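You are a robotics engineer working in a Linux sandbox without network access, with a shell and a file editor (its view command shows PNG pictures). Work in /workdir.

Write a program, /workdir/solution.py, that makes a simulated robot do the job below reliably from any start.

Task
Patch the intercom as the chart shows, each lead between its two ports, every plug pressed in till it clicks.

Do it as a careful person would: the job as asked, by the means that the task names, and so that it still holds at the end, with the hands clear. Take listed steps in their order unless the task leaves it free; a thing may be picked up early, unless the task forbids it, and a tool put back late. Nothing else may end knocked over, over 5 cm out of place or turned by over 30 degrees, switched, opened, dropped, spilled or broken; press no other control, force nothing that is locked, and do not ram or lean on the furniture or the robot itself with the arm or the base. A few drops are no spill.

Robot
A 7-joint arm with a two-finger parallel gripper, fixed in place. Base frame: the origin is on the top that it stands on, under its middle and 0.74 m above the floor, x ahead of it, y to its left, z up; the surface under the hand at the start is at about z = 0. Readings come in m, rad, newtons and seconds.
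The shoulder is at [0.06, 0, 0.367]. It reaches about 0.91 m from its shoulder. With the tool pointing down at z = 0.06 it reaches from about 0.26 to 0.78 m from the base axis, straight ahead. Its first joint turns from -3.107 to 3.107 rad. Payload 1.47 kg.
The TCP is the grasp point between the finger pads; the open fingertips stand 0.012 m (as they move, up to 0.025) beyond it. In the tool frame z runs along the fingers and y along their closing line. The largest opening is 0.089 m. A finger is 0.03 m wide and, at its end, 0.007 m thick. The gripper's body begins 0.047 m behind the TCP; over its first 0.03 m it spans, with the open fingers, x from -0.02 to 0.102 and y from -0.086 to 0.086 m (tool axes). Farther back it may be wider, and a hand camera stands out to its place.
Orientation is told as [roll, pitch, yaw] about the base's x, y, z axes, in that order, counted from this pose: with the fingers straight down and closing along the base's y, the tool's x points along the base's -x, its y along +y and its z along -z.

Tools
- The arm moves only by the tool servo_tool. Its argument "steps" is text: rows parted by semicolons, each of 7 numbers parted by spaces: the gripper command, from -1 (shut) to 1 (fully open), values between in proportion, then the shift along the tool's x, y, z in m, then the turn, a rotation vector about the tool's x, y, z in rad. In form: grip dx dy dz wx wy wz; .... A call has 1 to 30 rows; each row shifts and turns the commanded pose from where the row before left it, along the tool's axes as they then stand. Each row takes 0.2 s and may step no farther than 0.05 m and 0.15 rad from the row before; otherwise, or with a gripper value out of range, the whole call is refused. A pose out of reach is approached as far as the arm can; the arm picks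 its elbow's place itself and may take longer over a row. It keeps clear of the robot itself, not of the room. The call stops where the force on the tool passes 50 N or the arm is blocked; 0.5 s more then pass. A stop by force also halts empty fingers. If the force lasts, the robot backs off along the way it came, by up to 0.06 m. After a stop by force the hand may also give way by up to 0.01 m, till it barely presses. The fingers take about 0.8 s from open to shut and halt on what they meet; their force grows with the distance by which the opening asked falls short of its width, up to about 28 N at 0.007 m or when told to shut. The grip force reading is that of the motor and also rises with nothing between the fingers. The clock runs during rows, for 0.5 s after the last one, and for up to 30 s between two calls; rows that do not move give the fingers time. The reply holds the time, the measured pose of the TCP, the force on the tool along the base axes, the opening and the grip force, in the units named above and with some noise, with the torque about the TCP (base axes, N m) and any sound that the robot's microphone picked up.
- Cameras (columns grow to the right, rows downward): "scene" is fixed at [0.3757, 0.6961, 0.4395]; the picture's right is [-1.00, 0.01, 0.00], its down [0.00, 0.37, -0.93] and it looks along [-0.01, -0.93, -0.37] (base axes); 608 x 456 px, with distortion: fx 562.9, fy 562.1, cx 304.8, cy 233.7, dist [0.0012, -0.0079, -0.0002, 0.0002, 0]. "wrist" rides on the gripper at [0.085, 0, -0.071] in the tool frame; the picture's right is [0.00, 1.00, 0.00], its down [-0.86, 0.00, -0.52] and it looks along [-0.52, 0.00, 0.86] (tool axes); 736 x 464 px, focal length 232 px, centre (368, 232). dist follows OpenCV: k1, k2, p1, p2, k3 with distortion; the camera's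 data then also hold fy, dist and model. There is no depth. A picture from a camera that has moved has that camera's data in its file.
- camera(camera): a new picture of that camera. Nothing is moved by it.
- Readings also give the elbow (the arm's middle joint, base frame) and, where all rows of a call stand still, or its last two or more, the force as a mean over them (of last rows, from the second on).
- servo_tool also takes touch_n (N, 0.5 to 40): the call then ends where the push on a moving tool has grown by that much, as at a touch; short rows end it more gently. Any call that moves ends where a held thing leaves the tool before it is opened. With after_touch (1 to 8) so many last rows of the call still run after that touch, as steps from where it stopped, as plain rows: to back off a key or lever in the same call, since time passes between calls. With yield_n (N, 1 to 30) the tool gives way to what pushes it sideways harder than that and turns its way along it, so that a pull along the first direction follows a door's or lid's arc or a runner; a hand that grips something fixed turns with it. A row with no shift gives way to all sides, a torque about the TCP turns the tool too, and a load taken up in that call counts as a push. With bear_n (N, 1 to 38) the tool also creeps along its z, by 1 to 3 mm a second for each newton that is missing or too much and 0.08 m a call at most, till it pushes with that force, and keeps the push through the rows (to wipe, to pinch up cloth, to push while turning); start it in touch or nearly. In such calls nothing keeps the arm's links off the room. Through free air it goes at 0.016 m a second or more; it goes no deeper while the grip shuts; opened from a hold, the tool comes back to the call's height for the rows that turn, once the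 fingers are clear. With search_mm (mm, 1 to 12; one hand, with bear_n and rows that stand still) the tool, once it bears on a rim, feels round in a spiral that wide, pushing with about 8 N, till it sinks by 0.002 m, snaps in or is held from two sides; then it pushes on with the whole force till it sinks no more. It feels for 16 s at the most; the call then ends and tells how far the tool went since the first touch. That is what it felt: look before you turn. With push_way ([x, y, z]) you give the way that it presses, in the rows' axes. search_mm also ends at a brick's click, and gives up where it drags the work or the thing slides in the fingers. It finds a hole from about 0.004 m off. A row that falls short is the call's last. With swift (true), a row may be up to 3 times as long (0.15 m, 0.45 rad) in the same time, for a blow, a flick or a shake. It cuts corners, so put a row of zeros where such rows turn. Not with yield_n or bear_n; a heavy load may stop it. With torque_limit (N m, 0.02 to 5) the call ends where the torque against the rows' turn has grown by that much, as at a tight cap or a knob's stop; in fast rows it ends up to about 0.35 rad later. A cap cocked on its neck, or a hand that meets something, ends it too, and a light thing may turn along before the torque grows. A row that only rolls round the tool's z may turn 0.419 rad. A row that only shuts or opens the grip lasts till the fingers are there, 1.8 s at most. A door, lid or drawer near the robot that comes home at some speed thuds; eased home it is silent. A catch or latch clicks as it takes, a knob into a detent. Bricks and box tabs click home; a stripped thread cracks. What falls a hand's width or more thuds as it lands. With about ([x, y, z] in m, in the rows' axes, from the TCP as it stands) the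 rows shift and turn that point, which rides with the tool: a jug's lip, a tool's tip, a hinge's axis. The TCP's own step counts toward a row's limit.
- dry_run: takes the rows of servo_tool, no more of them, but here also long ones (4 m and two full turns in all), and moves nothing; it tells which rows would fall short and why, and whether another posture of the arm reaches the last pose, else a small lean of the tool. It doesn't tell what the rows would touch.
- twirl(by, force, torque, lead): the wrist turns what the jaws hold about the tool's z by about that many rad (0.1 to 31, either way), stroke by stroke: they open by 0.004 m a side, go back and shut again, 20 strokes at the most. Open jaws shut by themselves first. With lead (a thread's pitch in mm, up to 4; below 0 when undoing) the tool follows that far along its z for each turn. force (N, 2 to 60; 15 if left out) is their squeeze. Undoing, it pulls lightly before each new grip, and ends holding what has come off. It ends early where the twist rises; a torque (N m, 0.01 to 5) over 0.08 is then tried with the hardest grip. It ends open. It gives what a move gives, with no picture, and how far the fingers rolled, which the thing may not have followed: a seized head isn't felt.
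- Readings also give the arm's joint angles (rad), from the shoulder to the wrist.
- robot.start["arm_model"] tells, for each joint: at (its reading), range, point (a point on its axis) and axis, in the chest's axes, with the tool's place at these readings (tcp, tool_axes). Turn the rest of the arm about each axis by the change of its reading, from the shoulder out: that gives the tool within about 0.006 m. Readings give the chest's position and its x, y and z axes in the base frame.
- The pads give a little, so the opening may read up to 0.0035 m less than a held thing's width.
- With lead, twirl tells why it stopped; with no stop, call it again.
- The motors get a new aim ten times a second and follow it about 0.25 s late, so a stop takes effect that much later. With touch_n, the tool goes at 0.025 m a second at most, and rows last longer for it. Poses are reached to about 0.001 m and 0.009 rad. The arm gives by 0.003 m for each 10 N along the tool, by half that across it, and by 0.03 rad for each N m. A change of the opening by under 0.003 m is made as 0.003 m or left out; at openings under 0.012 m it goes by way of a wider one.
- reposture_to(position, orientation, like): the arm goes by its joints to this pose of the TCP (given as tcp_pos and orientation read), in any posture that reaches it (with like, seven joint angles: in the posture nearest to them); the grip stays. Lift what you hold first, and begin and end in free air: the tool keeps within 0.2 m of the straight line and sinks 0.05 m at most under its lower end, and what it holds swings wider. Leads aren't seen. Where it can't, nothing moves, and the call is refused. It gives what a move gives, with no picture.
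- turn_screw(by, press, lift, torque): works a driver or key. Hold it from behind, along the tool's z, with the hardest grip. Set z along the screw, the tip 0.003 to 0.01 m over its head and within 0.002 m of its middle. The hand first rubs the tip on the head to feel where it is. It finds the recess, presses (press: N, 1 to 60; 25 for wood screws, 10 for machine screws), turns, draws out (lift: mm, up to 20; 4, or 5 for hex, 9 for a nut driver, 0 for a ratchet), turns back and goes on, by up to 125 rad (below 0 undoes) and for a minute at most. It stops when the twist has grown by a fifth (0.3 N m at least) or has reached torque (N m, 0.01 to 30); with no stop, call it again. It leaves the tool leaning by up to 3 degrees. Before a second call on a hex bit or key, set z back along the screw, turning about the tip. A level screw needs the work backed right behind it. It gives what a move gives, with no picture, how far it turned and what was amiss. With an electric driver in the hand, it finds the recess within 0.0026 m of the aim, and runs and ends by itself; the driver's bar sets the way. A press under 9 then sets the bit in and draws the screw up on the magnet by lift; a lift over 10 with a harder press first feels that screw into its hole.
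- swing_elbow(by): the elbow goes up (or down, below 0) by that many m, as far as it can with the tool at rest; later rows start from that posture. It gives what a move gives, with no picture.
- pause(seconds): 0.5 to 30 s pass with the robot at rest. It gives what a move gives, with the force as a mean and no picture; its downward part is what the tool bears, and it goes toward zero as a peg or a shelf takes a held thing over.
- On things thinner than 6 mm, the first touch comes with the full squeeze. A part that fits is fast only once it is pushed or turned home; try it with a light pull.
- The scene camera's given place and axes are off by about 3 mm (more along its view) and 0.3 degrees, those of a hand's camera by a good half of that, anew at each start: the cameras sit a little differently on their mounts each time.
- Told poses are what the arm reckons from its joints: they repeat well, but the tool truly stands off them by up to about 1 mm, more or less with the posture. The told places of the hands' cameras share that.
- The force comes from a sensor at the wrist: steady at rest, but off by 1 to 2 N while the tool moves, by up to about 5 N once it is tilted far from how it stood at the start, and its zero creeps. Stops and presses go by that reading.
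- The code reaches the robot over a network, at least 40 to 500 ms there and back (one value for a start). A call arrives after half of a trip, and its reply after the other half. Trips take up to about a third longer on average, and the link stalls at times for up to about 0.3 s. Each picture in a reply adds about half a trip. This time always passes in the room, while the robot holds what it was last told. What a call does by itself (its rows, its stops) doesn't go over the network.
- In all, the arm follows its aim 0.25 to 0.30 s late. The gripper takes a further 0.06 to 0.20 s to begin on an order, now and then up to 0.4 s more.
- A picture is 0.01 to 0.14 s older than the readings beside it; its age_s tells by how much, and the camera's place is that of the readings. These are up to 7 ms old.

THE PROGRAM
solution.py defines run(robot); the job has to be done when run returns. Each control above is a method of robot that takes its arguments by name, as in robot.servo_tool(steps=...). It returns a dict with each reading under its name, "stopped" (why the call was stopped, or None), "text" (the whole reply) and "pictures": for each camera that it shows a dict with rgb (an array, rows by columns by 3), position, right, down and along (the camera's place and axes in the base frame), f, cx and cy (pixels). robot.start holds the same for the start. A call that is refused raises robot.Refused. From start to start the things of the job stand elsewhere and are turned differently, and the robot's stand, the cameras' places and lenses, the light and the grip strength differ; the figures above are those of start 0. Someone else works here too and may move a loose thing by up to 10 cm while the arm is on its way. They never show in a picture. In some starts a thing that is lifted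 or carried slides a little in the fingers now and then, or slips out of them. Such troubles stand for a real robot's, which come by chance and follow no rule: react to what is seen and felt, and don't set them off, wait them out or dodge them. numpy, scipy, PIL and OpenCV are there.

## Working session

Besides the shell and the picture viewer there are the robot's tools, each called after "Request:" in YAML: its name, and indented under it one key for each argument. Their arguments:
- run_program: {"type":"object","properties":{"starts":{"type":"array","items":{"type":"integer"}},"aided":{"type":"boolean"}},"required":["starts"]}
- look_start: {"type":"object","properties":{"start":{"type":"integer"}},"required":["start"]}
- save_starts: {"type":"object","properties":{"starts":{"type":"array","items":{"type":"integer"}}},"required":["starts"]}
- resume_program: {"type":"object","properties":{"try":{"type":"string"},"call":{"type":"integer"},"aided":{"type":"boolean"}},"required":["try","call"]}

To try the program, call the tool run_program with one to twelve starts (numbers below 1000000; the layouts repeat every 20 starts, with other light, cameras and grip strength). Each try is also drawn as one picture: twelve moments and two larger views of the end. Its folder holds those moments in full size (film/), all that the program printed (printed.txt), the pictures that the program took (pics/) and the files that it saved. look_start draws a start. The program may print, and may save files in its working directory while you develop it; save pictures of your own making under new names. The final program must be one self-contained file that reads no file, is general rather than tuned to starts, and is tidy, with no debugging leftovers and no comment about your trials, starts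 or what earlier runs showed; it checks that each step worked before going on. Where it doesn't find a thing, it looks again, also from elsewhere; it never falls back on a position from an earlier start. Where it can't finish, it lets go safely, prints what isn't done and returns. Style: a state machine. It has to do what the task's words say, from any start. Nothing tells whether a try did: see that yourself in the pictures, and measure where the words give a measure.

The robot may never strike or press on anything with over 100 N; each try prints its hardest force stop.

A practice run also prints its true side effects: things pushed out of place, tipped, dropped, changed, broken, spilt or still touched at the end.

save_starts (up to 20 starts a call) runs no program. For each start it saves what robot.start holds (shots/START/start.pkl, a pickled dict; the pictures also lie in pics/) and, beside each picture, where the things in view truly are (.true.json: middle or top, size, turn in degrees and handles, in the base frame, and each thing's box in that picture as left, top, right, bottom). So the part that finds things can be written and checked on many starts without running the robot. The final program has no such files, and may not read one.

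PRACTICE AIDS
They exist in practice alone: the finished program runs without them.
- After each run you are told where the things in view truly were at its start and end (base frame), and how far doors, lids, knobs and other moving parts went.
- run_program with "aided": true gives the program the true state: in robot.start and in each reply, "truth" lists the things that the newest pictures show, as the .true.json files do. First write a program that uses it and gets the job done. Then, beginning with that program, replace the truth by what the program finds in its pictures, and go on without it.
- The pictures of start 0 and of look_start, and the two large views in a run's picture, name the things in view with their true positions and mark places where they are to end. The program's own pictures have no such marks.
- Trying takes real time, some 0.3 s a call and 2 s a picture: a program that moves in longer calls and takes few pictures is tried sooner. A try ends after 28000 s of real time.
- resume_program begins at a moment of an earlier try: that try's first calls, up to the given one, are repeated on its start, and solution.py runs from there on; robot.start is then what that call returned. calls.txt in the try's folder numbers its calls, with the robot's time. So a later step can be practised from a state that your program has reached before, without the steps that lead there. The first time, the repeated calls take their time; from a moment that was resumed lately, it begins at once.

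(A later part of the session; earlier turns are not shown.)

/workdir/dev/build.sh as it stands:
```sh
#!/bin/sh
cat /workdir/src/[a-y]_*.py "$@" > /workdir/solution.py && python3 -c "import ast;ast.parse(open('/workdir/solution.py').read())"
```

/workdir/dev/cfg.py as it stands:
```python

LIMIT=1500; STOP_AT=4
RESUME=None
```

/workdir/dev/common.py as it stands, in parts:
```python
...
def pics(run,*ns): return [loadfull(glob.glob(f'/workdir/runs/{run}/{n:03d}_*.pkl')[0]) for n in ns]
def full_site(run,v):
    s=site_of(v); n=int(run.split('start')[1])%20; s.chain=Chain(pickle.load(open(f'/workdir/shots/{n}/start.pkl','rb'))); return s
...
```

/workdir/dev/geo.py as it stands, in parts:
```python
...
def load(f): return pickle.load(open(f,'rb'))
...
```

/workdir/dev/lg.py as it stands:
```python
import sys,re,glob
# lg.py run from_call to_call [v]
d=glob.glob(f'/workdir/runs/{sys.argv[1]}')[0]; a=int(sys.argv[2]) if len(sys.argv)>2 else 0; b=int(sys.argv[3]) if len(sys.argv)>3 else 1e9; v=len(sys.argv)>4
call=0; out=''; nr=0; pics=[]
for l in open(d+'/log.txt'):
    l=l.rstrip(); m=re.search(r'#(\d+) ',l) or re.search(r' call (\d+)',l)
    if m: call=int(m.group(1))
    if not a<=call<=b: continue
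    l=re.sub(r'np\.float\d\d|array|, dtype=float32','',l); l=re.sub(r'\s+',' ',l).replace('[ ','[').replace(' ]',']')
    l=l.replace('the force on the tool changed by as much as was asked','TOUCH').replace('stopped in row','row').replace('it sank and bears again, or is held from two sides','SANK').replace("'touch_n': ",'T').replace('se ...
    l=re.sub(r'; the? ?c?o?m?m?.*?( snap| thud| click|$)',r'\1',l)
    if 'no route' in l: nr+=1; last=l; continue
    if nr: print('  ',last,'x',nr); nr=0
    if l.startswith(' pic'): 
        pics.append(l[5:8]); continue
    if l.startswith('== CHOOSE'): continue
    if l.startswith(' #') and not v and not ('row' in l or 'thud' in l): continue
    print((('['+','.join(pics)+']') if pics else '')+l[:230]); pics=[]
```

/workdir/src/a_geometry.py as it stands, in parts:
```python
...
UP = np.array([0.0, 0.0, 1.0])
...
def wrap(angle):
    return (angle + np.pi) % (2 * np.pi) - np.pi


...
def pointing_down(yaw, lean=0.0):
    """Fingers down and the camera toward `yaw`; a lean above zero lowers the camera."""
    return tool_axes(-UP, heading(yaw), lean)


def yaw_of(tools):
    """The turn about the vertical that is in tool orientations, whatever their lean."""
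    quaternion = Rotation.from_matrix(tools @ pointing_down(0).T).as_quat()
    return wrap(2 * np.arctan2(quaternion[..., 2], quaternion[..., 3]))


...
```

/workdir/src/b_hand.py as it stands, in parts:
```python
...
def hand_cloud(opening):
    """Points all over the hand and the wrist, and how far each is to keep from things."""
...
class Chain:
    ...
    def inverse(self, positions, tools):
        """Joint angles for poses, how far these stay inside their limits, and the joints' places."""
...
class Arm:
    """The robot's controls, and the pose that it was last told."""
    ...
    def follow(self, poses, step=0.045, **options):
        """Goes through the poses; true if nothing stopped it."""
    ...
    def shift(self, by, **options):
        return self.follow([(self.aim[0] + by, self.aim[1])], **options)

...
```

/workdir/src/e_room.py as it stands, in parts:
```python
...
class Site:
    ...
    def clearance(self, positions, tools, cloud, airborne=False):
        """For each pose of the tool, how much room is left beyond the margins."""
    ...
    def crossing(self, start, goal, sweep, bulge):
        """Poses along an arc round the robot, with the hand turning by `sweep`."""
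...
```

View /workdir/dev/v.png

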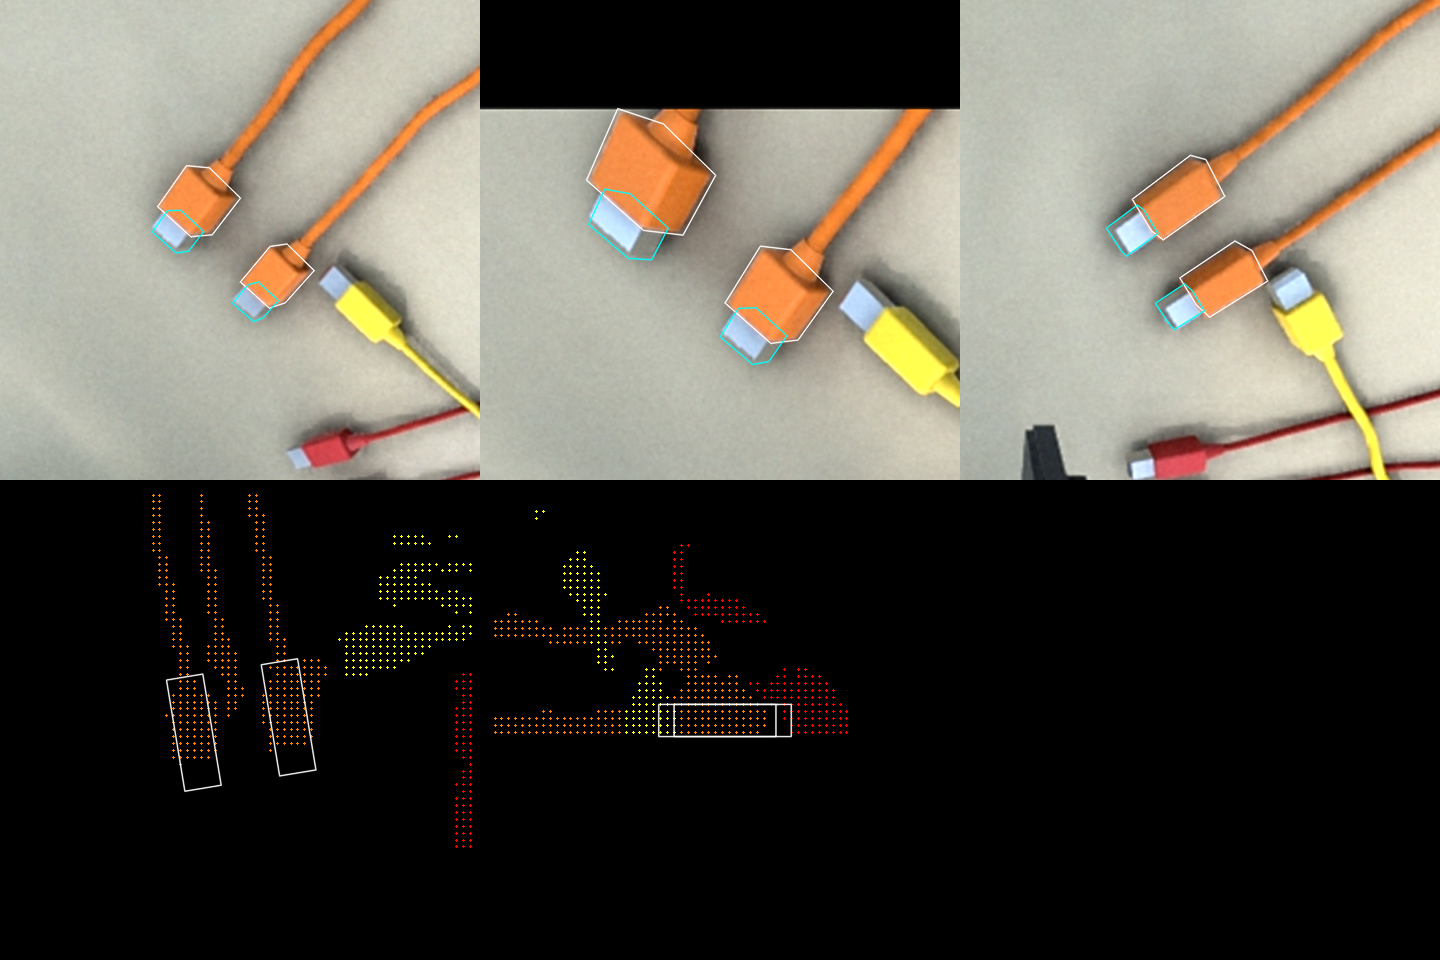

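```bash
cd /workdir/dev; cat > t_rt.py <<'E'
from common import *
run='015_start4'; v=pics(run,29)[0]; site=full_site(run,v); print(v.raw['read']['joint angles'],v.tcp,v.tool)
a=(np.array([.345,.155,.14]),v.tool); b=(np.array([.345,-.1,.14]),pointing_down(-1.57))
for sw in (wrap(yaw_of(b[1])-yaw_of(a[1])),):
    P,T=map(np.array,zip(*site.crossing(a,b,sw,0)))
    print(site.clearance(P,T,hand_cloud(.03),True)); q,room,j=site.chain.inverse(P,T); print(room); print(q[::2])
E
python3 t_rt.py; cd ..; python3 dev/lg.py 015_start9 20 280 | grep -v "^ shifting\|^ grasps\|shift \[" | cut -c1-200
```

```text
[0.164, 1.223, 0.051, 1.3, -2.838, -1.436, 0.288] [0.371 0.148 0.081] [[-0.621  0.255 -0.741]
 [ 0.164  0.967  0.196]
 [ 0.766  0.    -0.643]]
[ 0.071  0.07   0.07   0.069  0.069  0.069  0.059  0.04   0.023  0.008  0.002 -0.003 -0.004 -0.003 -0.003 -0.002]
[ 0.172  0.124  0.067  0.003 -0.068 -0.03   0.054  0.146  0.251  0.373  0.501  0.433  0.377  0.335  0.313  0.313]
[[ 0.235  0.476  0.     2.104  0.378  1.385 -2.882]
 [ 0.256  0.431  0.     2.116  0.19   1.337 -2.987]
 [ 0.262  0.349  0.     2.201  0.021  1.231 -3.122]
 [ 0.24   0.238  0.     2.339 -0.132  1.08   3.001]
 [ 0.175  0.114  0.     2.502 -0.265  0.898  2.803]
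 [ 0.056 -0.006  0.     2.658 -0.357  0.703  2.534]
 [-0.107 -0.095  0.     2.782 -0.342  0.525  2.132]
 [-0.267 -0.138  0.     2.846 -0.139  0.429  1.552]]
[007]== READ_CHART None None call 22 t 47 real 61
== FIND_PLUG blue (0, 4) call 22 t 47 real 62
[008,009,010] plug [0.286 -0.286 0.007] nose [-0.98 -0.22 0.] x.up 0.0 err [-0.4 0. 0.] 0deg [5.8 5.8 4.8] [4.1 4.5 3.9]
 plug [0.294 -0.328 0.007] nose [-0.97 -0.23 0.] x.up 0.0 err [-0.6 0.7 0.] 1deg [5.8 5.8 4.5] [4.3 4.8 3.4]
== MOVE_LEAD blue (0, 4) call 28 t 56 real 73
== FIND_PLUG green (0, 3) call 36 t 87 real 125
[011,012,013] plug [0.169 -0.327 0.007] nose [-0.94 0.34 0.] x.up 0.0 err [-1.3 1.2 0.] 1deg [5.8 5.8 5.] [4.4 4.8 3.4]
 plug [0.182 -0.287 0.007] nose [-0.94 0.34 0.] x.up 0.0 err [-1.8 0.6 0.] 1deg [5.8 5.7 4.7] [4.4 4.7 3.1]
== GRASP green (0, 3) call 42 t 93 real 134
== STAND_UP green (0, 3) call 46 t 103 real 142
[015] held exp [-10. 17.] 0.7 seen (([-10.7, 17.]), (0.7), ([5.2, 4.2])) true pv [-10. 0.1 16.2] sl 0.71 tiperr exp [-0.3 -0.3 1.] seen [-1. -0.3 1.]
== BRING green (0, 3) call 54 t 129 real 199
    no route [0.202 -0.235 0.097] [0.218 -0.15 0.103] 0.01 x 3
== PUT_DOWN green (0, 3) call 54 t 129 real 201
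    no route [0.202 -0.235 0.097] [0.293 -0.373 0.07] 0.52 x 40
== FIND_PLUG red (0, 2) call 58 t 164 real 260
    no route [0.202 -0.235 0.129] [0.203 0.197 0.214] 1.58 x 12
[016,017,018,019] no plug near [0.375 0.228 0.007] truth [(([0.238, 0.233, 0.007]), ([-1. , 0.09, -0.])), (([0.242, 0.18 , 0.007]), ([-1., -0., -0.]))]
[020,021,022] plug [0.25 0.232 0.007] nose [-1. 0.07 0.] x.up 0.0 err [0.1 -0.2 0.] 1deg [5.5 5.5 5.8] [2.8 4.5 5.3]
 plug [0.255 0.18 0.007] nose [-1. 0. 0.] x.up 0.0 err [0.2 0.2 0.] 0deg [2.5 5.2 5.8] [1.4 4.4 5.2]
== MOVE_LEAD red (0, 2) call 76 t 201 real 303
== FIND_PLUG orange (1, 4) call 85 t 233 real 362
[024,025,026] plug [0.255 0.33 0.007] nose [-0.97 0.26 0.] x.up 0.0 err [0.6 -0.6 0.] 1deg [5.8 5.9 4.7] [4.8 5.2 3.7]
 plug [0.243 0.29 0.007] nose [-0.96 0.28 0.] x.up 0.0 err [0.2 -0.1 0.] 0deg [4.9 4.8 4.5] [3.5 4.1 3.6]
== MOVE_LEAD orange (1, 4) call 91 t 240 real 373
== FIND_PLUG green (0, 3) call 98 t 260 real 388
[027,028,029] plug [0.225 -0.266 0.008] nose [0.54 0.84 -0.06] x.up 1.0 err [-0.1 1.1 0.2] 2deg [5. 4.8 5.] [3.6 4.1 3.9]
== MOVE_LEAD green (0, 3) call 106 t 278 real 408
== FIND_PLUG blue (0, 4) call 113 t 295 real 421
[030,031,032] plug [0.279 -0.304 0.007] nose [-0.15 0.99 0.] x.up 0.0 err [-3.6 21.9 0.] 179deg [5.8 5.7 5.2] [4.2 4.6 4.2]
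== GRASP blue (0, 4) call 120 t 302 real 431
== STAND_UP blue (0, 4) call 125 t 318 real 445
[034] held exp [-10. 17.] 0.7 seen (([-11.4, 18.8]), (0.7), ([5.1, 4.2])) true pv [0.8 0.9 20.1] sl -0.71 tiperr exp [32. -0.8 1.1] seen [30.6 -0.8 2.9]
== BRING blue (0, 4) call 132 t 337 real 486
[035] held exp [-11.4 18.8] 0.04 seen (([-15.2, 22.4]), (0.04), ([4.7, 3.3])) true pv [-9.5 0.6 16.6] sl -0.01 tiperr exp [-0.2 -0.7 2.3] seen [-4. -0.7 6.]
== PRESS blue (0, 4) call 134 t 344 real 503
 #136 t348 n11 {T4} [0.22 -0.201 0.079] F [-0.1 0.2 0.1] w 0.016 J3 1.4 J7 0.1 row 9: TOUCH
 #137 t357 n3 {'bear_n': 25, 'search_mm': 4} [0.216 -0.199 0.071] F [-1.9 -0.4 1.4] w 0.016 J3 1.3 J7 0.1 row 3: SANK
== BRING blue (0, 4) call 138 t 359 real 539
[036] held exp [-15.2 22.4] 0.04 seen (([-17.2, 23.]), (0.04), ([4.9, 3.5])) true pv [-9.4 0.5 16.2] sl -0.03 tiperr exp [-3.5 -0.6 6.4] seen [-5.4 -0.6 6.9]
== PRESS blue (0, 4) call 140 t 363 real 550
 #142 t368 n11 {T4} [0.223 -0.201 0.078] F [0. -0.1 0.6] w 0.016 J3 1.3 J7 0.1 row 10: TOUCH
 #143 t381 n3 {'bear_n': 25, 'search_mm': 4} [0.219 -0.199 0.067] F [-1.1 -0.6 1.4] w 0.016 J3 1.3 J7 0.1 row 3: SANK
== BRING blue (0, 4) call 144 t 383 real 595
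[037] held exp [-17.2 23.] 0.04 seen (([-17.8, 20.2]), (0.04), ([5.2, 4.3])) true pv [-10.6 -0.4 13.4] sl 0.03 tiperr exp [-6.1 0.4 9.7] seen [-6.7 0.4 6.9]
== PRESS blue (0, 4) call 146 t 387 real 604
 #148 t391 n11 {T4} [0.222 -0.201 0.075] F [-0.4 -0.2 0.6] w 0.016 J3 1.3 J7 0.1 row 10: TOUCH
 #149 t403 n3 {'bear_n': 25, 'search_mm': 4} [0.217 -0.199 0.066] F [-0.7 0.1 2.3] w 0.016 J3 1.2 J7 0.1 row 3: SANK
== BRING blue (0, 4) call 150 t 406 real 650
[038] held exp [-17.8 20.2] 0.04 seen (([-17.8, 19.2]), (0.04), ([5.2, 4.1])) true pv [-11. 0.3 12.4] sl 0.02 tiperr exp [-6.1 -0.3 7.8] seen [-6.2 -0.3 6.8]
== PRESS blue (0, 4) call 152 t 410 real 661
 #154 t414 n11 {T4} [0.222 -0.2 0.075] F [-0.9 0.5 3.1] w 0.016 J3 1.3 J7 0.1 row 10: TOUCH
 #155 t428 n3 {'bear_n': 25, 'search_mm': 4} [0.218 -0.2 0.064] F [-1.1 -0.4 2.3] w 0.016 J3 1.2 J7 0.1 row 3: SANK
== PUT_DOWN blue (0, 4) call 156 t 431 real 706
== FIND_PLUG red (0, 2) call 162 t 450 real 741
    no route [0.192 -0.336 0.13] [0.274 0.132 0.214] -3.14 x 12
[039,040,041,042,043] plug [0.186 0.335 0.009] nose [-0.97 0.17 -0.17] x.up -0.01 err [-0.2 -0.6 -0.8] 0deg [5. 5.7 5.9] [3. 5. 5.2]
 plug [0.189 0.263 0.01] nose [-0.91 -0.39 -0.15] x.up -0.11 err [-0.3 0.3 0.6] 2deg [1.5 5.6 5.4] [0.5 4.9 4.9]
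== GRASP red (0, 2) call 174 t 477 real 775
== STAND_UP red (0, 2) call 178 t 490 real 787
[045] held exp [-10. 17.] 0.7 seen (([-13.8, 17.5]), (0.7), ([5. , 4.1])) true pv [-10.7 0.2 15.] sl 0.72 tiperr exp [0.2 0. 2.4] seen [-3.5 0. 2.8]
== BRING red (0, 2) call 186 t 518 real 854
[046] held exp [-13.8 17.5] 0.21 seen (([-14.8, 17.4]), (0.21), ([5.3, 4.1])) true pv [-12.1 0.1 13.8] sl 0.35 tiperr exp [-6.2 0. 4.6] seen [-7.3 0. 4.5]
== PRESS red (0, 2) call 188 t 529 real 881
 #190 t533 n11 {T4} [0.22 -0.099 0.072] F [-0.6 0.4 -0.3] w 0.016 J3 -1.1 J7 -0.1 row 9: TOUCH
 #191 t541 n3 {'bear_n': 25, 'search_mm': 4} [0.222 -0.1 0.06] F [-1. 1.6 2.1] w 0.016 J3 -0.8 J7 -0.4 row 3: SANK
== BRING red (0, 2) call 192 t 543 real 917
[047] held exp [-13.8 17.5] 0.21 seen (([-12.8, 11.]), (0.21), ([5.8, 4.9])) true pv [-12.9 -0.1 10.5] sl 0.30 tiperr exp [-3.9 0.2 7.4] seen [-3. 0.2 1.]
== PRESS red (0, 2) call 194 t 548 real 930
 #196 t552 n11 {T4} [0.216 -0.1 0.068] F [-2.4 0.6 0.6] w 0.016 J3 -1.2 J7 -0.2 row 7: TOUCH
 #197 t555 n3 {'bear_n': 25, 'search_mm': 4} [0.217 -0.099 0.058] F [-1.6 0. 1.2] w 0.016 J3 -0.9 J7 -0.5 row 3: the force on the tool passed its limit at 50 N (the readings are from after the stop) s
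== RELEASE red (0, 2) call 197 t 555 real 947
== FIND_PLUG yellow (1, 2) call 200 t 561 real 963
[048,049,050] plug [0.303 0.117 0.007] nose [-0.37 -0.93 0.] x.up 0.0 err [-1.1 0.7 0.] 1deg [5.7 5.1 5.8] [5. 4.4 5.2]
 plug [0.269 0.128 0.007] nose [-0.34 -0.94 0.] x.up 0.0 err [-0.7 0.4 0.] 1deg [5.7 5.3 5.8] [4.8 4.5 5.]
== MOVE_LEAD yellow (1, 2) call 208 t 572 real 990
 #211 t583 n17 {T5} [0.321 0.162 0.029] F [-0.5 0.4 0.7] w 0.0179 J3 -0.1 J7 2.9 row 17: TOUCH
== FIND_PLUG yellow (1, 2) call 217 t 602 real 1064
[051,052,053] plug [0.268 0.119 0.007] nose [-0.7 -0.71 0.] x.up 0.0 err [-0.2 0.7 0.] 0deg [5. 5.9 5.6] [4.6 5.5 5.2]
== MOVE_LEAD yellow (1, 2) call 223 t 608 real 1083
 #225 t616 n17 {T5} [0.293 0.145 0.025] F [-0.7 0.8 1.6] w 0.0175 J3 0.1 J7 2.7 row 17: TOUCH
== FIND_PLUG orange (1, 4) call 229 t 624 real 1112
    no route [0.293 0.144 0.091] [0.194 0.514 0.174] -2.39 x 4
[054,055,056] plug [0.242 0.29 0.007] nose [-0.96 0.29 0.] x.up 0.0 err [-0.6 -0.1 0.] 0deg [5.8 5.9 4.8] [5. 5.2 3.8]
 plug [0.254 0.33 0.007] nose [-0.96 0.27 0.] x.up 0.0 err [-0.4 -0.1 0.] 0deg [5.8 5.8 4.5] [4.9 5.1 3.3]
== GRASP orange (1, 4) call 237 t 643 real 1153
== STAND_UP orange (1, 4) call 241 t 652 real 1176
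[058] held exp [-10. 17.] 0.7 seen (([-11.3, 18.9]), (0.7), ([5.1, 4.2])) true pv [-10.2 0.4 17.1] sl 0.73 tiperr exp [-0.7 -0.3 0.6] seen [-2.1 -0.3 2.5]
== BRING orange (1, 4) call 248 t 683 real 1273
    no route [0.303 0.034 0.121] [0.324 -0.199 0.131] -3.14 x 1
[059] held exp [-11.3 18.9] 0.06 seen (([-12.5, 20.8]), (0.06), ([4.9, 4.])) true pv [-9.5 -0.4 16.9] sl 0.09 tiperr exp [-2.9 0.3 2.] seen [-4.1 0.3 3.9]
== PRESS orange (1, 4) call 250 t 700 real 1313
 #252 t704 n11 {T4} [0.356 -0.2 0.101] F [-1.4 -0.1 0.3] w 0.016 J3 1.1 J7 -2.8 row 10: TOUCH
== BRING orange (1, 4) call 254 t 723 real 1374
[060] held exp [-12.5 20.8] 0.06 seen (([-13.1, 21.7]), (0.06), ([5. , 4.3])) true pv [-9.2 0.1 16.1] sl 0.08 tiperr exp [-3.9 -0.2 4.7] seen [-4.5 -0.2 5.6]
== PRESS orange (1, 4) call 256 t 728 real 1388
 #258 t732 n11 {T4} [0.355 -0.199 0.102] F [-1.4 -0.3 0.5] w 0.016 J3 1.1 J7 -2.7 row 8: TOUCH
 #259 t738 n3 {'bear_n': 25, 'search_mm': 4} [0.356 -0.2 0.094] F [-2.1 -0.2 1.6] w 0.016 J3 1.1 J7 -2.7 row 3: SANK
== BRING orange (1, 4) call 260 t 740 real 1425
[061] held exp [-12.5 20.8] 0.06 seen (([-13.3, 20.5]), (0.06), ([5.1, 4.3])) true pv [-9.7 -0.1 15.9] sl 0.08 tiperr exp [-3.6 0.1 4.9] seen [-4.4 0.1 4.6]
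== PRESS orange (1, 4) call 262 t 745 real 1440
 #264 t750 n11 {T4} [0.356 -0.199 0.102] F [-1.2 0.1 0.2] w 0.016 J3 1.1 J7 -2.7 row 9: TOUCH
 #265 t753 n3 {'bear_n': 25, 'search_mm': 4} [0.357 -0.2 0.095] F [-1.8 0.1 1.4] w 0.016 J3 1.1 J7 -2.7 row 3: SANK
== BRING orange (1, 4) call 266 t 756 real 1464
[062] held exp [-12.5 20.8] 0.06 seen (([-13.1, 21.1]), (0.06), ([5. , 4.3])) true pv [-9.7 -0.3 15.9] sl 0.09 tiperr exp [-3.9 0.3 4.9] seen [-4.5 0.3 5.1]
== PRESS orange (1, 4) call 268 t 761 real 1477
 #270 t765 n11 {T4} [0.356 -0.199 0.104] F [-0.9 0.5 0.8] w 0.016 J3 1.1 J7 -2.7 row 9: TOUCH
 #271 t770 n3 {'bear_n': 25, 'search_mm': 4} [0.355 -0.199 0.09] F [-1.2 -0.2 1.3] w 0.016 J3 1.1 J7 -2.7 row 3: SANK snap
== RELEASE orange (1, 4) call 271 t 770 real 1496
```

```bash
cd /workdir; cat > dev/exp11.py <<'E'
def run(robot):
    a=Arm(robot); a.grip=-1
    def held():
        r=robot.camera(camera='wrist'); t=min([t for t in r['truth'] if 'plug' in t['name']],key=lambda t:np.linalg.norm(np.array(t['centre'])-a.position))
        return np.array(t['centre']),t
    c,t=held(); P=np.array([0.2,-0.2,0.03]); print(c,t['tilt'],a.position,a.reply['finger_force'])
    def probe(dz,n,limit=34):
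        out=[]
        for i in range(n):
            g=(a.aim[0]+dz*UP,a.aim[1]); a.follow([g,g,g]); a.aim=g
            out.append(f"{(a.position[2]-z0)*1000:.1f}:{a.force[2]:.0f}({a.force[0]:.0f},{a.force[1]:.0f}){a.reply.get('heard') or ''}")
            if a.reply.get('heard') or abs(a.force[2])>limit: break
        c,t=held(); print(' '.join(out),'| plug',c,t['tilt'],'hand',(c-a.position).round(4))
    a.shift((P-c)*[1,1,0]); a.shift((P[2]+0.0245+0.0-c[2])*UP,step=.004); z0=a.position[2]; home=a.aim
    probe(-0.001,26); probe(0.001,18); a.follow([home])
    a.shift([0,0,-.004],step=.002); a.shift([0.003,0,0],step=.002); probe(-0.001,22); probe(0.002,9); a.follow([home])
    a.shift([0,0,.003]); a.shift([0.014,0,0]); probe(-0.0015,14,40)
E
sh dev/build.sh dev/exp11.py; sed -n 130,137p runs/015_start9/calls.txt | cut -c1-150
```

```text
130 335.1 s servo_tool
131 336.1 s servo_tool
132 337.3 s servo_tool
133 344.3 s servo_tool
134 344.3 s camera
135 346.1 s servo_tool
136 348.5 s servo_tool
137 357.2 s servo_tool
```

Request:
resume_program:
  try: "015_start9"
  call: 134
  aided: true

```text
start 9: the program ran to its end; ended at 428 s after 75 calls; force stops 0; side effects: ic blue lead b is still touched; ic blue lead is still touched; picture: runs/016_start9/film.png
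truly, at the start (base frame, m): red patch lead middle [0.366, 0.204, 0.005]; red plug middle [0.248, 0.232, 0.007], turned -95.0 degrees; red plug middle [0.253, 0.18, 0.007], turned -90.0 degrees; blue patch lead middle [0.384, -0.334, 0.003]; blue plug middle [0.284, -0.287, 0.007], turned -78.0 degrees; blue plug middle [0.293, -0.329, 0.007], turned -78.0 degrees; yellow patch lead middle [0.366, 0.169, 0.005]; yellow plug middle [0.267, 0.103, 0.007], turned -48.0 degrees; yellow plug middle [0.3, 0.076, 0.007], turned -48.0 degrees; green patch lead middle [0.274, -0.362, 0.003]; green plug middle [0.182, -0.287, 0.007], turned -109.0 degrees; green plug middle [0.168, -0.327, 0.007], turned -109.0 degrees; orange patch lead middle [0.357, 0.279, 0.003]; orange plug middle [0.252, 0.331, 0.007], turned -106.0 degrees; orange plug middle [0.241, 0.291, 0.007], turned -106.0 degrees; patch chart middle [0.521, -0.177, 0.133], turned -80.0 degrees
truly, at the end (base frame, m): red patch lead middle [0.293, 0.296, 0.013]; red plug middle [0.187, 0.262, 0.009], turned -67.0 degrees; red plug middle [0.184, 0.336, 0.009], turned -100.0 degrees; blue patch lead middle [0.217, -0.285, 0.03]; blue plug middle [0.145, -0.411, 0.007], turned 152.0 degrees; blue plug middle [0.218, -0.201, 0.054], turned -90.0 degrees; green patch lead middle [0.128, -0.321, 0.005]; green plug middle [0.226, -0.265, 0.008], turned 146.0 degrees; green plug middle [0.227, -0.369, 0.007], turned 71.0 degrees; orange patch lead middle [0.357, 0.279, 0.003]; orange plug middle [0.252, 0.331, 0.007], turned -106.0 degrees; orange plug middle [0.241, 0.291, 0.007], turned -106.0 degrees; patch chart middle [0.521, -0.177, 0.133], turned -80.0 degrees
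[ 0.202 -0.201  0.081] 3 [ 0.2155 -0.2003  0.1056] 23.8
-0.6:-0(-0,0) -1.4:1(1,-0) -1.9:2(0,-0) -2.2:3(1,-1) -3.4:4(-0,0) -3.8:6(1,-0) -5.9:4(2,-0) -6.4:5(1,0) -6.2:7(1,0) -6.7:9(0,0) -7.3:10(0,1) -7.8:13(0,1) -8.4:17(-1,1) -11.2:7(0,0)snap | plug [ 0.201 -0.2    0.043] 2 hand [-0.0128 -0.0002 -0.0244]
-11.1:4(1,0) -11.1:-0(2,-0) -11.1:-4(0,-0) -11.1:-8(1,-0) -10.4:-9(1,0) -9.7:-9(1,-0) -8.6:-9(1,-0) -6.2:-2(0,0) -5.0:-3(0,0) -2.7:1(-0,0)pop | plug [ 0.201 -0.2    0.051] 2 hand [-0.0128 -0.0003 -0.0249]
-3.5:6(-5,1) -4.0:7(-6,1) -5.8:5(-5,0) -5.9:6(-5,1) -6.5:8(-6,1) -7.0:12(-7,1) -7.2:13(-7,1) -7.9:16(-6,1) -8.1:17(-6,1) -8.4:20(-6,1) -8.8:24(-6,2) -9.2:24(-7,2) -10.1:27(-8,2) -10.4:28(-8,2) -13.8:20(-6,1)snap | plug [ 0.201 -0.2    0.042] 3 hand [-0.0141  0.     -0.0228]
-13.7:14(-6,1) -13.7:6(-4,0) -13.5:-2(-3,-1) -13.2:-8(-2,-2) -10.8:-9(-3,-1) -7.1:-3(-4,-1) -5.3:-3(-4,-0) -2.7:0(-5,0)pop | plug [ 0.201 -0.2    0.052] 3 hand [-0.0142 -0.0005 -0.0239]
2.4:0(-0,0) 0.9:0(-0,0) -0.7:0(-0,0) -0.8:4(-1,1) -0.9:11(-1,1) -1.0:15(-2,1) -0.9:22(-2,2) -1.5:24(-2,2) -1.8:27(-0,2) -3.2:28(1,2) -4.1:28(2,2) -8.0:21(2,1) -8.2:27(1,2) -8.9:28(2,1) | plug [ 0.218 -0.201  0.054] 14 hand [-0.0129 -0.0005 -0.0157]
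```

```bash
cd /workdir
python3 - <<'E'
import pickle,glob
for r in ('015_start1','015_start7'):
    last=None
    for f in sorted(glob.glob(f'/workdir/runs/{r}/*.pkl')):
        p=pickle.load(open(f,'rb'))
        for t in p['truth']:
            if 'chart' in t['name'] and (t['centre'],t['yaw'])!=last: last=(t['centre'],t['yaw']); print(f[-40:],last,p['read']['time'],p['chart'])
E
python3 dev/lg.py 015_start7 20 330 | grep -v "^ shifting\|^ grasps\|shift \[\|plug \[" | cut -c1-200 | head -70
```

```text
/runs/015_start1/001_find_boxes_None.pkl ([0.567, 0.161, 0.133], -92.0) 7.7 None
kdir/runs/015_start1/020_grasp_green.pkl ([0.583, 0.153, 0.133], -88.0) 210.4 [ 0.47182156  0.16564918 -0.03530856]
runs/015_start1/023_find_plug_orange.pkl ([0.597, 0.152, 0.133], -85.0) 270.3 [ 0.47182156  0.16564918 -0.03530856]
/runs/015_start7/001_find_boxes_None.pkl ([0.611, -0.183, 0.133], -90.0) 6.1 None
== READ_CHART None None call 20 t 42 real 49
== READ_CHART None None call 20 t 42 real 50
[008]== READ_CHART None None call 24 t 54 real 59
[009]== READ_CHART None None call 27 t 62 real 67
[010]== FIND_PLUG yellow (0, 0) call 31 t 72 real 77
== MOVE_LEAD yellow (0, 0) call 37 t 81 real 88
== FIND_PLUG blue (0, 4) call 47 t 122 real 150
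== MOVE_LEAD blue (0, 4) call 54 t 133 real 163
== FIND_PLUG green (0, 3) call 63 t 168 real 202
== GRASP green (0, 3) call 69 t 174 real 211
== STAND_UP green (0, 3) call 74 t 187 real 222
[022] held exp [-10. 17.] 0.85 seen None true pv [-8.2 1.7 17.3] sl 0.85 tiperr exp [-1.8 -1.9 -0.3] seen None
== PUT_DOWN green (0, 3) call 77 t 202 real 255
== FIND_PLUG red (1, 0) call 82 t 220 real 282
== MOVE_LEAD red (1, 0) call 90 t 233 real 296
== FIND_PLUG orange (0, 1) call 96 t 251 real 314
== MOVE_LEAD orange (0, 1) call 103 t 259 real 326
== FIND_PLUG blue (0, 4) call 112 t 290 real 376
== MOVE_LEAD blue (0, 4) call 119 t 308 real 393
== FIND_PLUG green (0, 3) call 123 t 321 real 402
== MOVE_LEAD green (0, 3) call 129 t 328 real 412
== FIND_PLUG red (1, 0) call 133 t 340 real 423
    no route [0.249 -0.502 0.091] [0.378 0.048 0.21] 2.93 x 2
== MOVE_LEAD red (1, 0) call 141 t 360 real 445
== FIND_PLUG yellow (0, 0) call 147 t 379 real 460
== MOVE_LEAD yellow (0, 0) call 153 t 386 real 470
== FIND_PLUG orange (0, 1) call 163 t 414 real 507
== GRASP orange (0, 1) call 169 t 421 real 517
 #173 t432 n17 {T5} [0.353 0.247 0.03] F [-0.1 0.8 0.2] w 0.0299 J3 0.1 J7 -2.8 row 17: TOUCH
== STAND_UP orange (0, 1) call 174 t 433 real 526
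[047] held exp [-10. 17.] 0.85 seen (([-7.6, 18.1]), (0.85), ([5.2, 4.6])) true pv [-7. 2.4 17.2] sl 0.87 tiperr exp [-3.4 -2.1 0.2] seen [-1. -2.1 1.4]
== BRING orange (0, 1) call 181 t 466 real 607
[048] held exp [-7.6 18.1] 0.04 seen (([-9.5, 20.9]), (0.04), ([4.8, 3.9])) true pv [-10.4 0.4 18.8] sl 0.07 tiperr exp [1.8 -0.4 -0.7] seen [-0.2 -0.4 2.1]
== PRESS orange (0, 1) call 183 t 475 real 633
 #185 t479 n11 {T4} [0.263 -0.199 0.077] F [-0.8 0.9 0.4] w 0.0159 J3 -1.9 J7 -2.6 row 10: TOUCH
 #186 t483 n3 {'bear_n': 25, 'search_mm': 4} [0.265 -0.2 0.067] F [-0.6 1.3 0.6] w 0.0159 J3 -2.0 J7 -2.6 row 3: SANK snap
== RELEASE orange (0, 1) call 186 t 483 real 652
== FIND_PLUG orange (1, 4) call 189 t 489 real 663
== GRASP orange (1, 4) call 197 t 501 real 675
== STAND_UP orange (1, 4) call 202 t 515 real 688
[053] held exp [-10. 17.] 1.0 seen (([-10.7, 22.1]), (1.0), ([4.7, 3.9])) true pv [5.2 -0.5 25.6] sl -1.04 tiperr exp [41. 0.8 -2.3] seen [40.3 0.8 2.8]
== BRING orange (1, 4) call 208 t 556 real 779
[054] held exp [-10.7 22.1] 0.02 seen (([-10.8, 22.]), (0.02), ([5., 4.])) true pv [-9.8 -1.6 20.7] sl 0.02 tiperr exp [-0.8 1.6 1.4] seen [-1. 1.6 1.3]
== PRESS orange (1, 4) call 211 t 569 real 810
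 #213 t574 n11 {T4} [0.377 -0.349 0.105] F [-0.4 1.2 -0.1] w 0.0159 J3 -0.9 J7 1.7 row 9: TOUCH
 #214 t577 n3 {'bear_n': 25, 'search_mm': 4} [0.377 -0.349 0.094] F [-0.4 1.7 0.2] w 0.0159 J3 -0.8 J7 1.6 row 3: SANK snap
== RELEASE orange (1, 4) call 214 t 577 real 826
== FIND_PLUG blue (0, 4) call 217 t 583 real 834
== GRASP blue (0, 4) call 224 t 596 real 848
== STAND_UP blue (0, 4) call 228 t 606 real 859
[059] held exp [-10. 17.] 0.7 seen (([-10.9, 20.8]), (0.7), ([5. , 3.4])) true pv [-7.1 -0.7 17.] sl 0.71 tiperr exp [-3.2 0.4 0.3] seen [-4.1 0.4 4.]
== BRING blue (0, 4) call 236 t 635 real 928
    no route [0.235 -0.383 0.101] [0.24 -0.349 0.109] -3.13 x 10
== PUT_DOWN blue (0, 4) call 236 t 635 real 935
    no route [0.235 -0.383 0.101] [0.053 -0.443 0.074] 2.62 x 40
== FIND_PLUG green (0, 3) call 240 t 674 real 1048
    no route [0.235 -0.383 0.133] [0.106 -0.442 0.174] 1.05 x 12
 #242 repost t686 n1 [0.13 -0.393 0.36] F [-0.6 0.7 -0.4] w 0.0299 J3 -0.0 J7 0.0 thud
== GRASP green (0, 3) call 247 t 692 real 1089
== STAND_UP green (0, 3) call 251 t 703 real 1098
[064] held exp [-10. 17.] 0.7 seen None true pv [-10.1 1.1 17.1] sl 0.70 tiperr exp [0.1 -1.1 -0.1] seen None
== PUT_DOWN green (0, 3) call 253 t 724 real 1141
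== FIND_PLUG red (1, 0) call 258 t 742 real 1177
== MOVE_LEAD red (1, 0) call 266 t 758 real 1198
 #272 t791 n5 {T3} [0.458 0.043 0.033] F [-0.3 1. -0.4] w 0.0159 J3 0.6 J7 1.4 row 5: TOUCH
== FIND_PLUG yellow (0, 0) call 275 t 797 real 1273
== GRASP yellow (0, 0) call 282 t 807 real 1283
== STAND_UP yellow (0, 0) call 286 t 821 real 1293
    no route [0.421 0.086 0.029] [0.281 -0.092 0.093] -1.56 x 1
[073] held exp [-10. 17.] 0.7 seen (([-11.6, 17.7]), (0.7), ([5.2, 4.3])) true pv [-13.1 0.2 16.7] sl 0.69 tiperr exp [3.3 -0.4 0.2] seen [1.7 -0.4 0.8]
```

```bash
cd /workdir; ls; ls src dev runs; wc -l src/*.py; cat dev/build.sh dev/mk.sh
```

```text
dev
pics
runs
shots
solution.py
src
start0
dev:
boxes.pkl
build.sh
cfg.py
col.py
common.py
dbg.py
exp10.py
exp11.py
exp3.py
exp4.py
exp5.py
exp6.py
exp7.py
exp8.py
exp9.py
geo.py
handov.py
kin0.py
lg.py
lib0.py
m1.py
m2.py
m3.py
mk.sh
mont.py
mosaic.py
scene_0.png
scene_12.png
scene_18.png
scene_6.png
sheet.py
sites.pkl
t_box.py
t_box2.py
t_cal.py
t_chart.py
t_chart0.py
t_cl.py
t_col.py
t_fit.py
t_held.py
t_ik.py
t_look.py
t_map.py
t_ov.py
t_plan.py
t_plate.py
t_pm.py
t_route.py
t_rt.py
tr.py
v.png
v2.png
wrist_0.png
wrist_12.png
wrist_18.png
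wrist_6.png

runs:
002_start4
003_start4
004_start4
005_start4
006_start4
007_start4
008_start4
009_start4
010_start4
011_start0
011_start1
011_start10
011_start13
011_start17
011_start19
011_start2
011_start3
011_start4
011_start5
011_start8
011_start9
012_start4
013_start11
013_start12
013_start14
013_start15
013_start16
013_start18
013_start6
013_start7
014_start12
015_start1
015_start4
015_start7
015_start9
016_start9

src:
a_geometry.py
b_hand.py
c_view.py
d_site.py
e_room.py
f_plugs.py
g_plans.py
h_moves.py
i_job.py
  113 src/a_geometry.py
  182 src/b_hand.py
   75 src/c_view.py
  218 src/d_site.py
  148 src/e_room.py
  264 src/f_plugs.py
  201 src/g_plans.py
   76 src/h_moves.py
  361 src/i_job.py
 1638 total
#!/bin/sh
cat /workdir/src/[a-y]_*.py "$@" > /workdir/solution.py && python3 -c "import ast;ast.parse(open('/workdir/solution.py').read())"
#!/bin/sh
# mk.sh LIMIT STOP_AT [state file]
cd /workdir; { echo; echo "LIMIT=${1:-3000}; STOP_AT=${2:-10}"; if [ -n "$3" ]; then python3 -c "print('RESUME=%r'%open('$3','rb').read().hex())"; else echo "RESUME=None"; fi; } > dev/cfg.py
sh dev/build.sh dev/cfg.py dev/dbg.py
```

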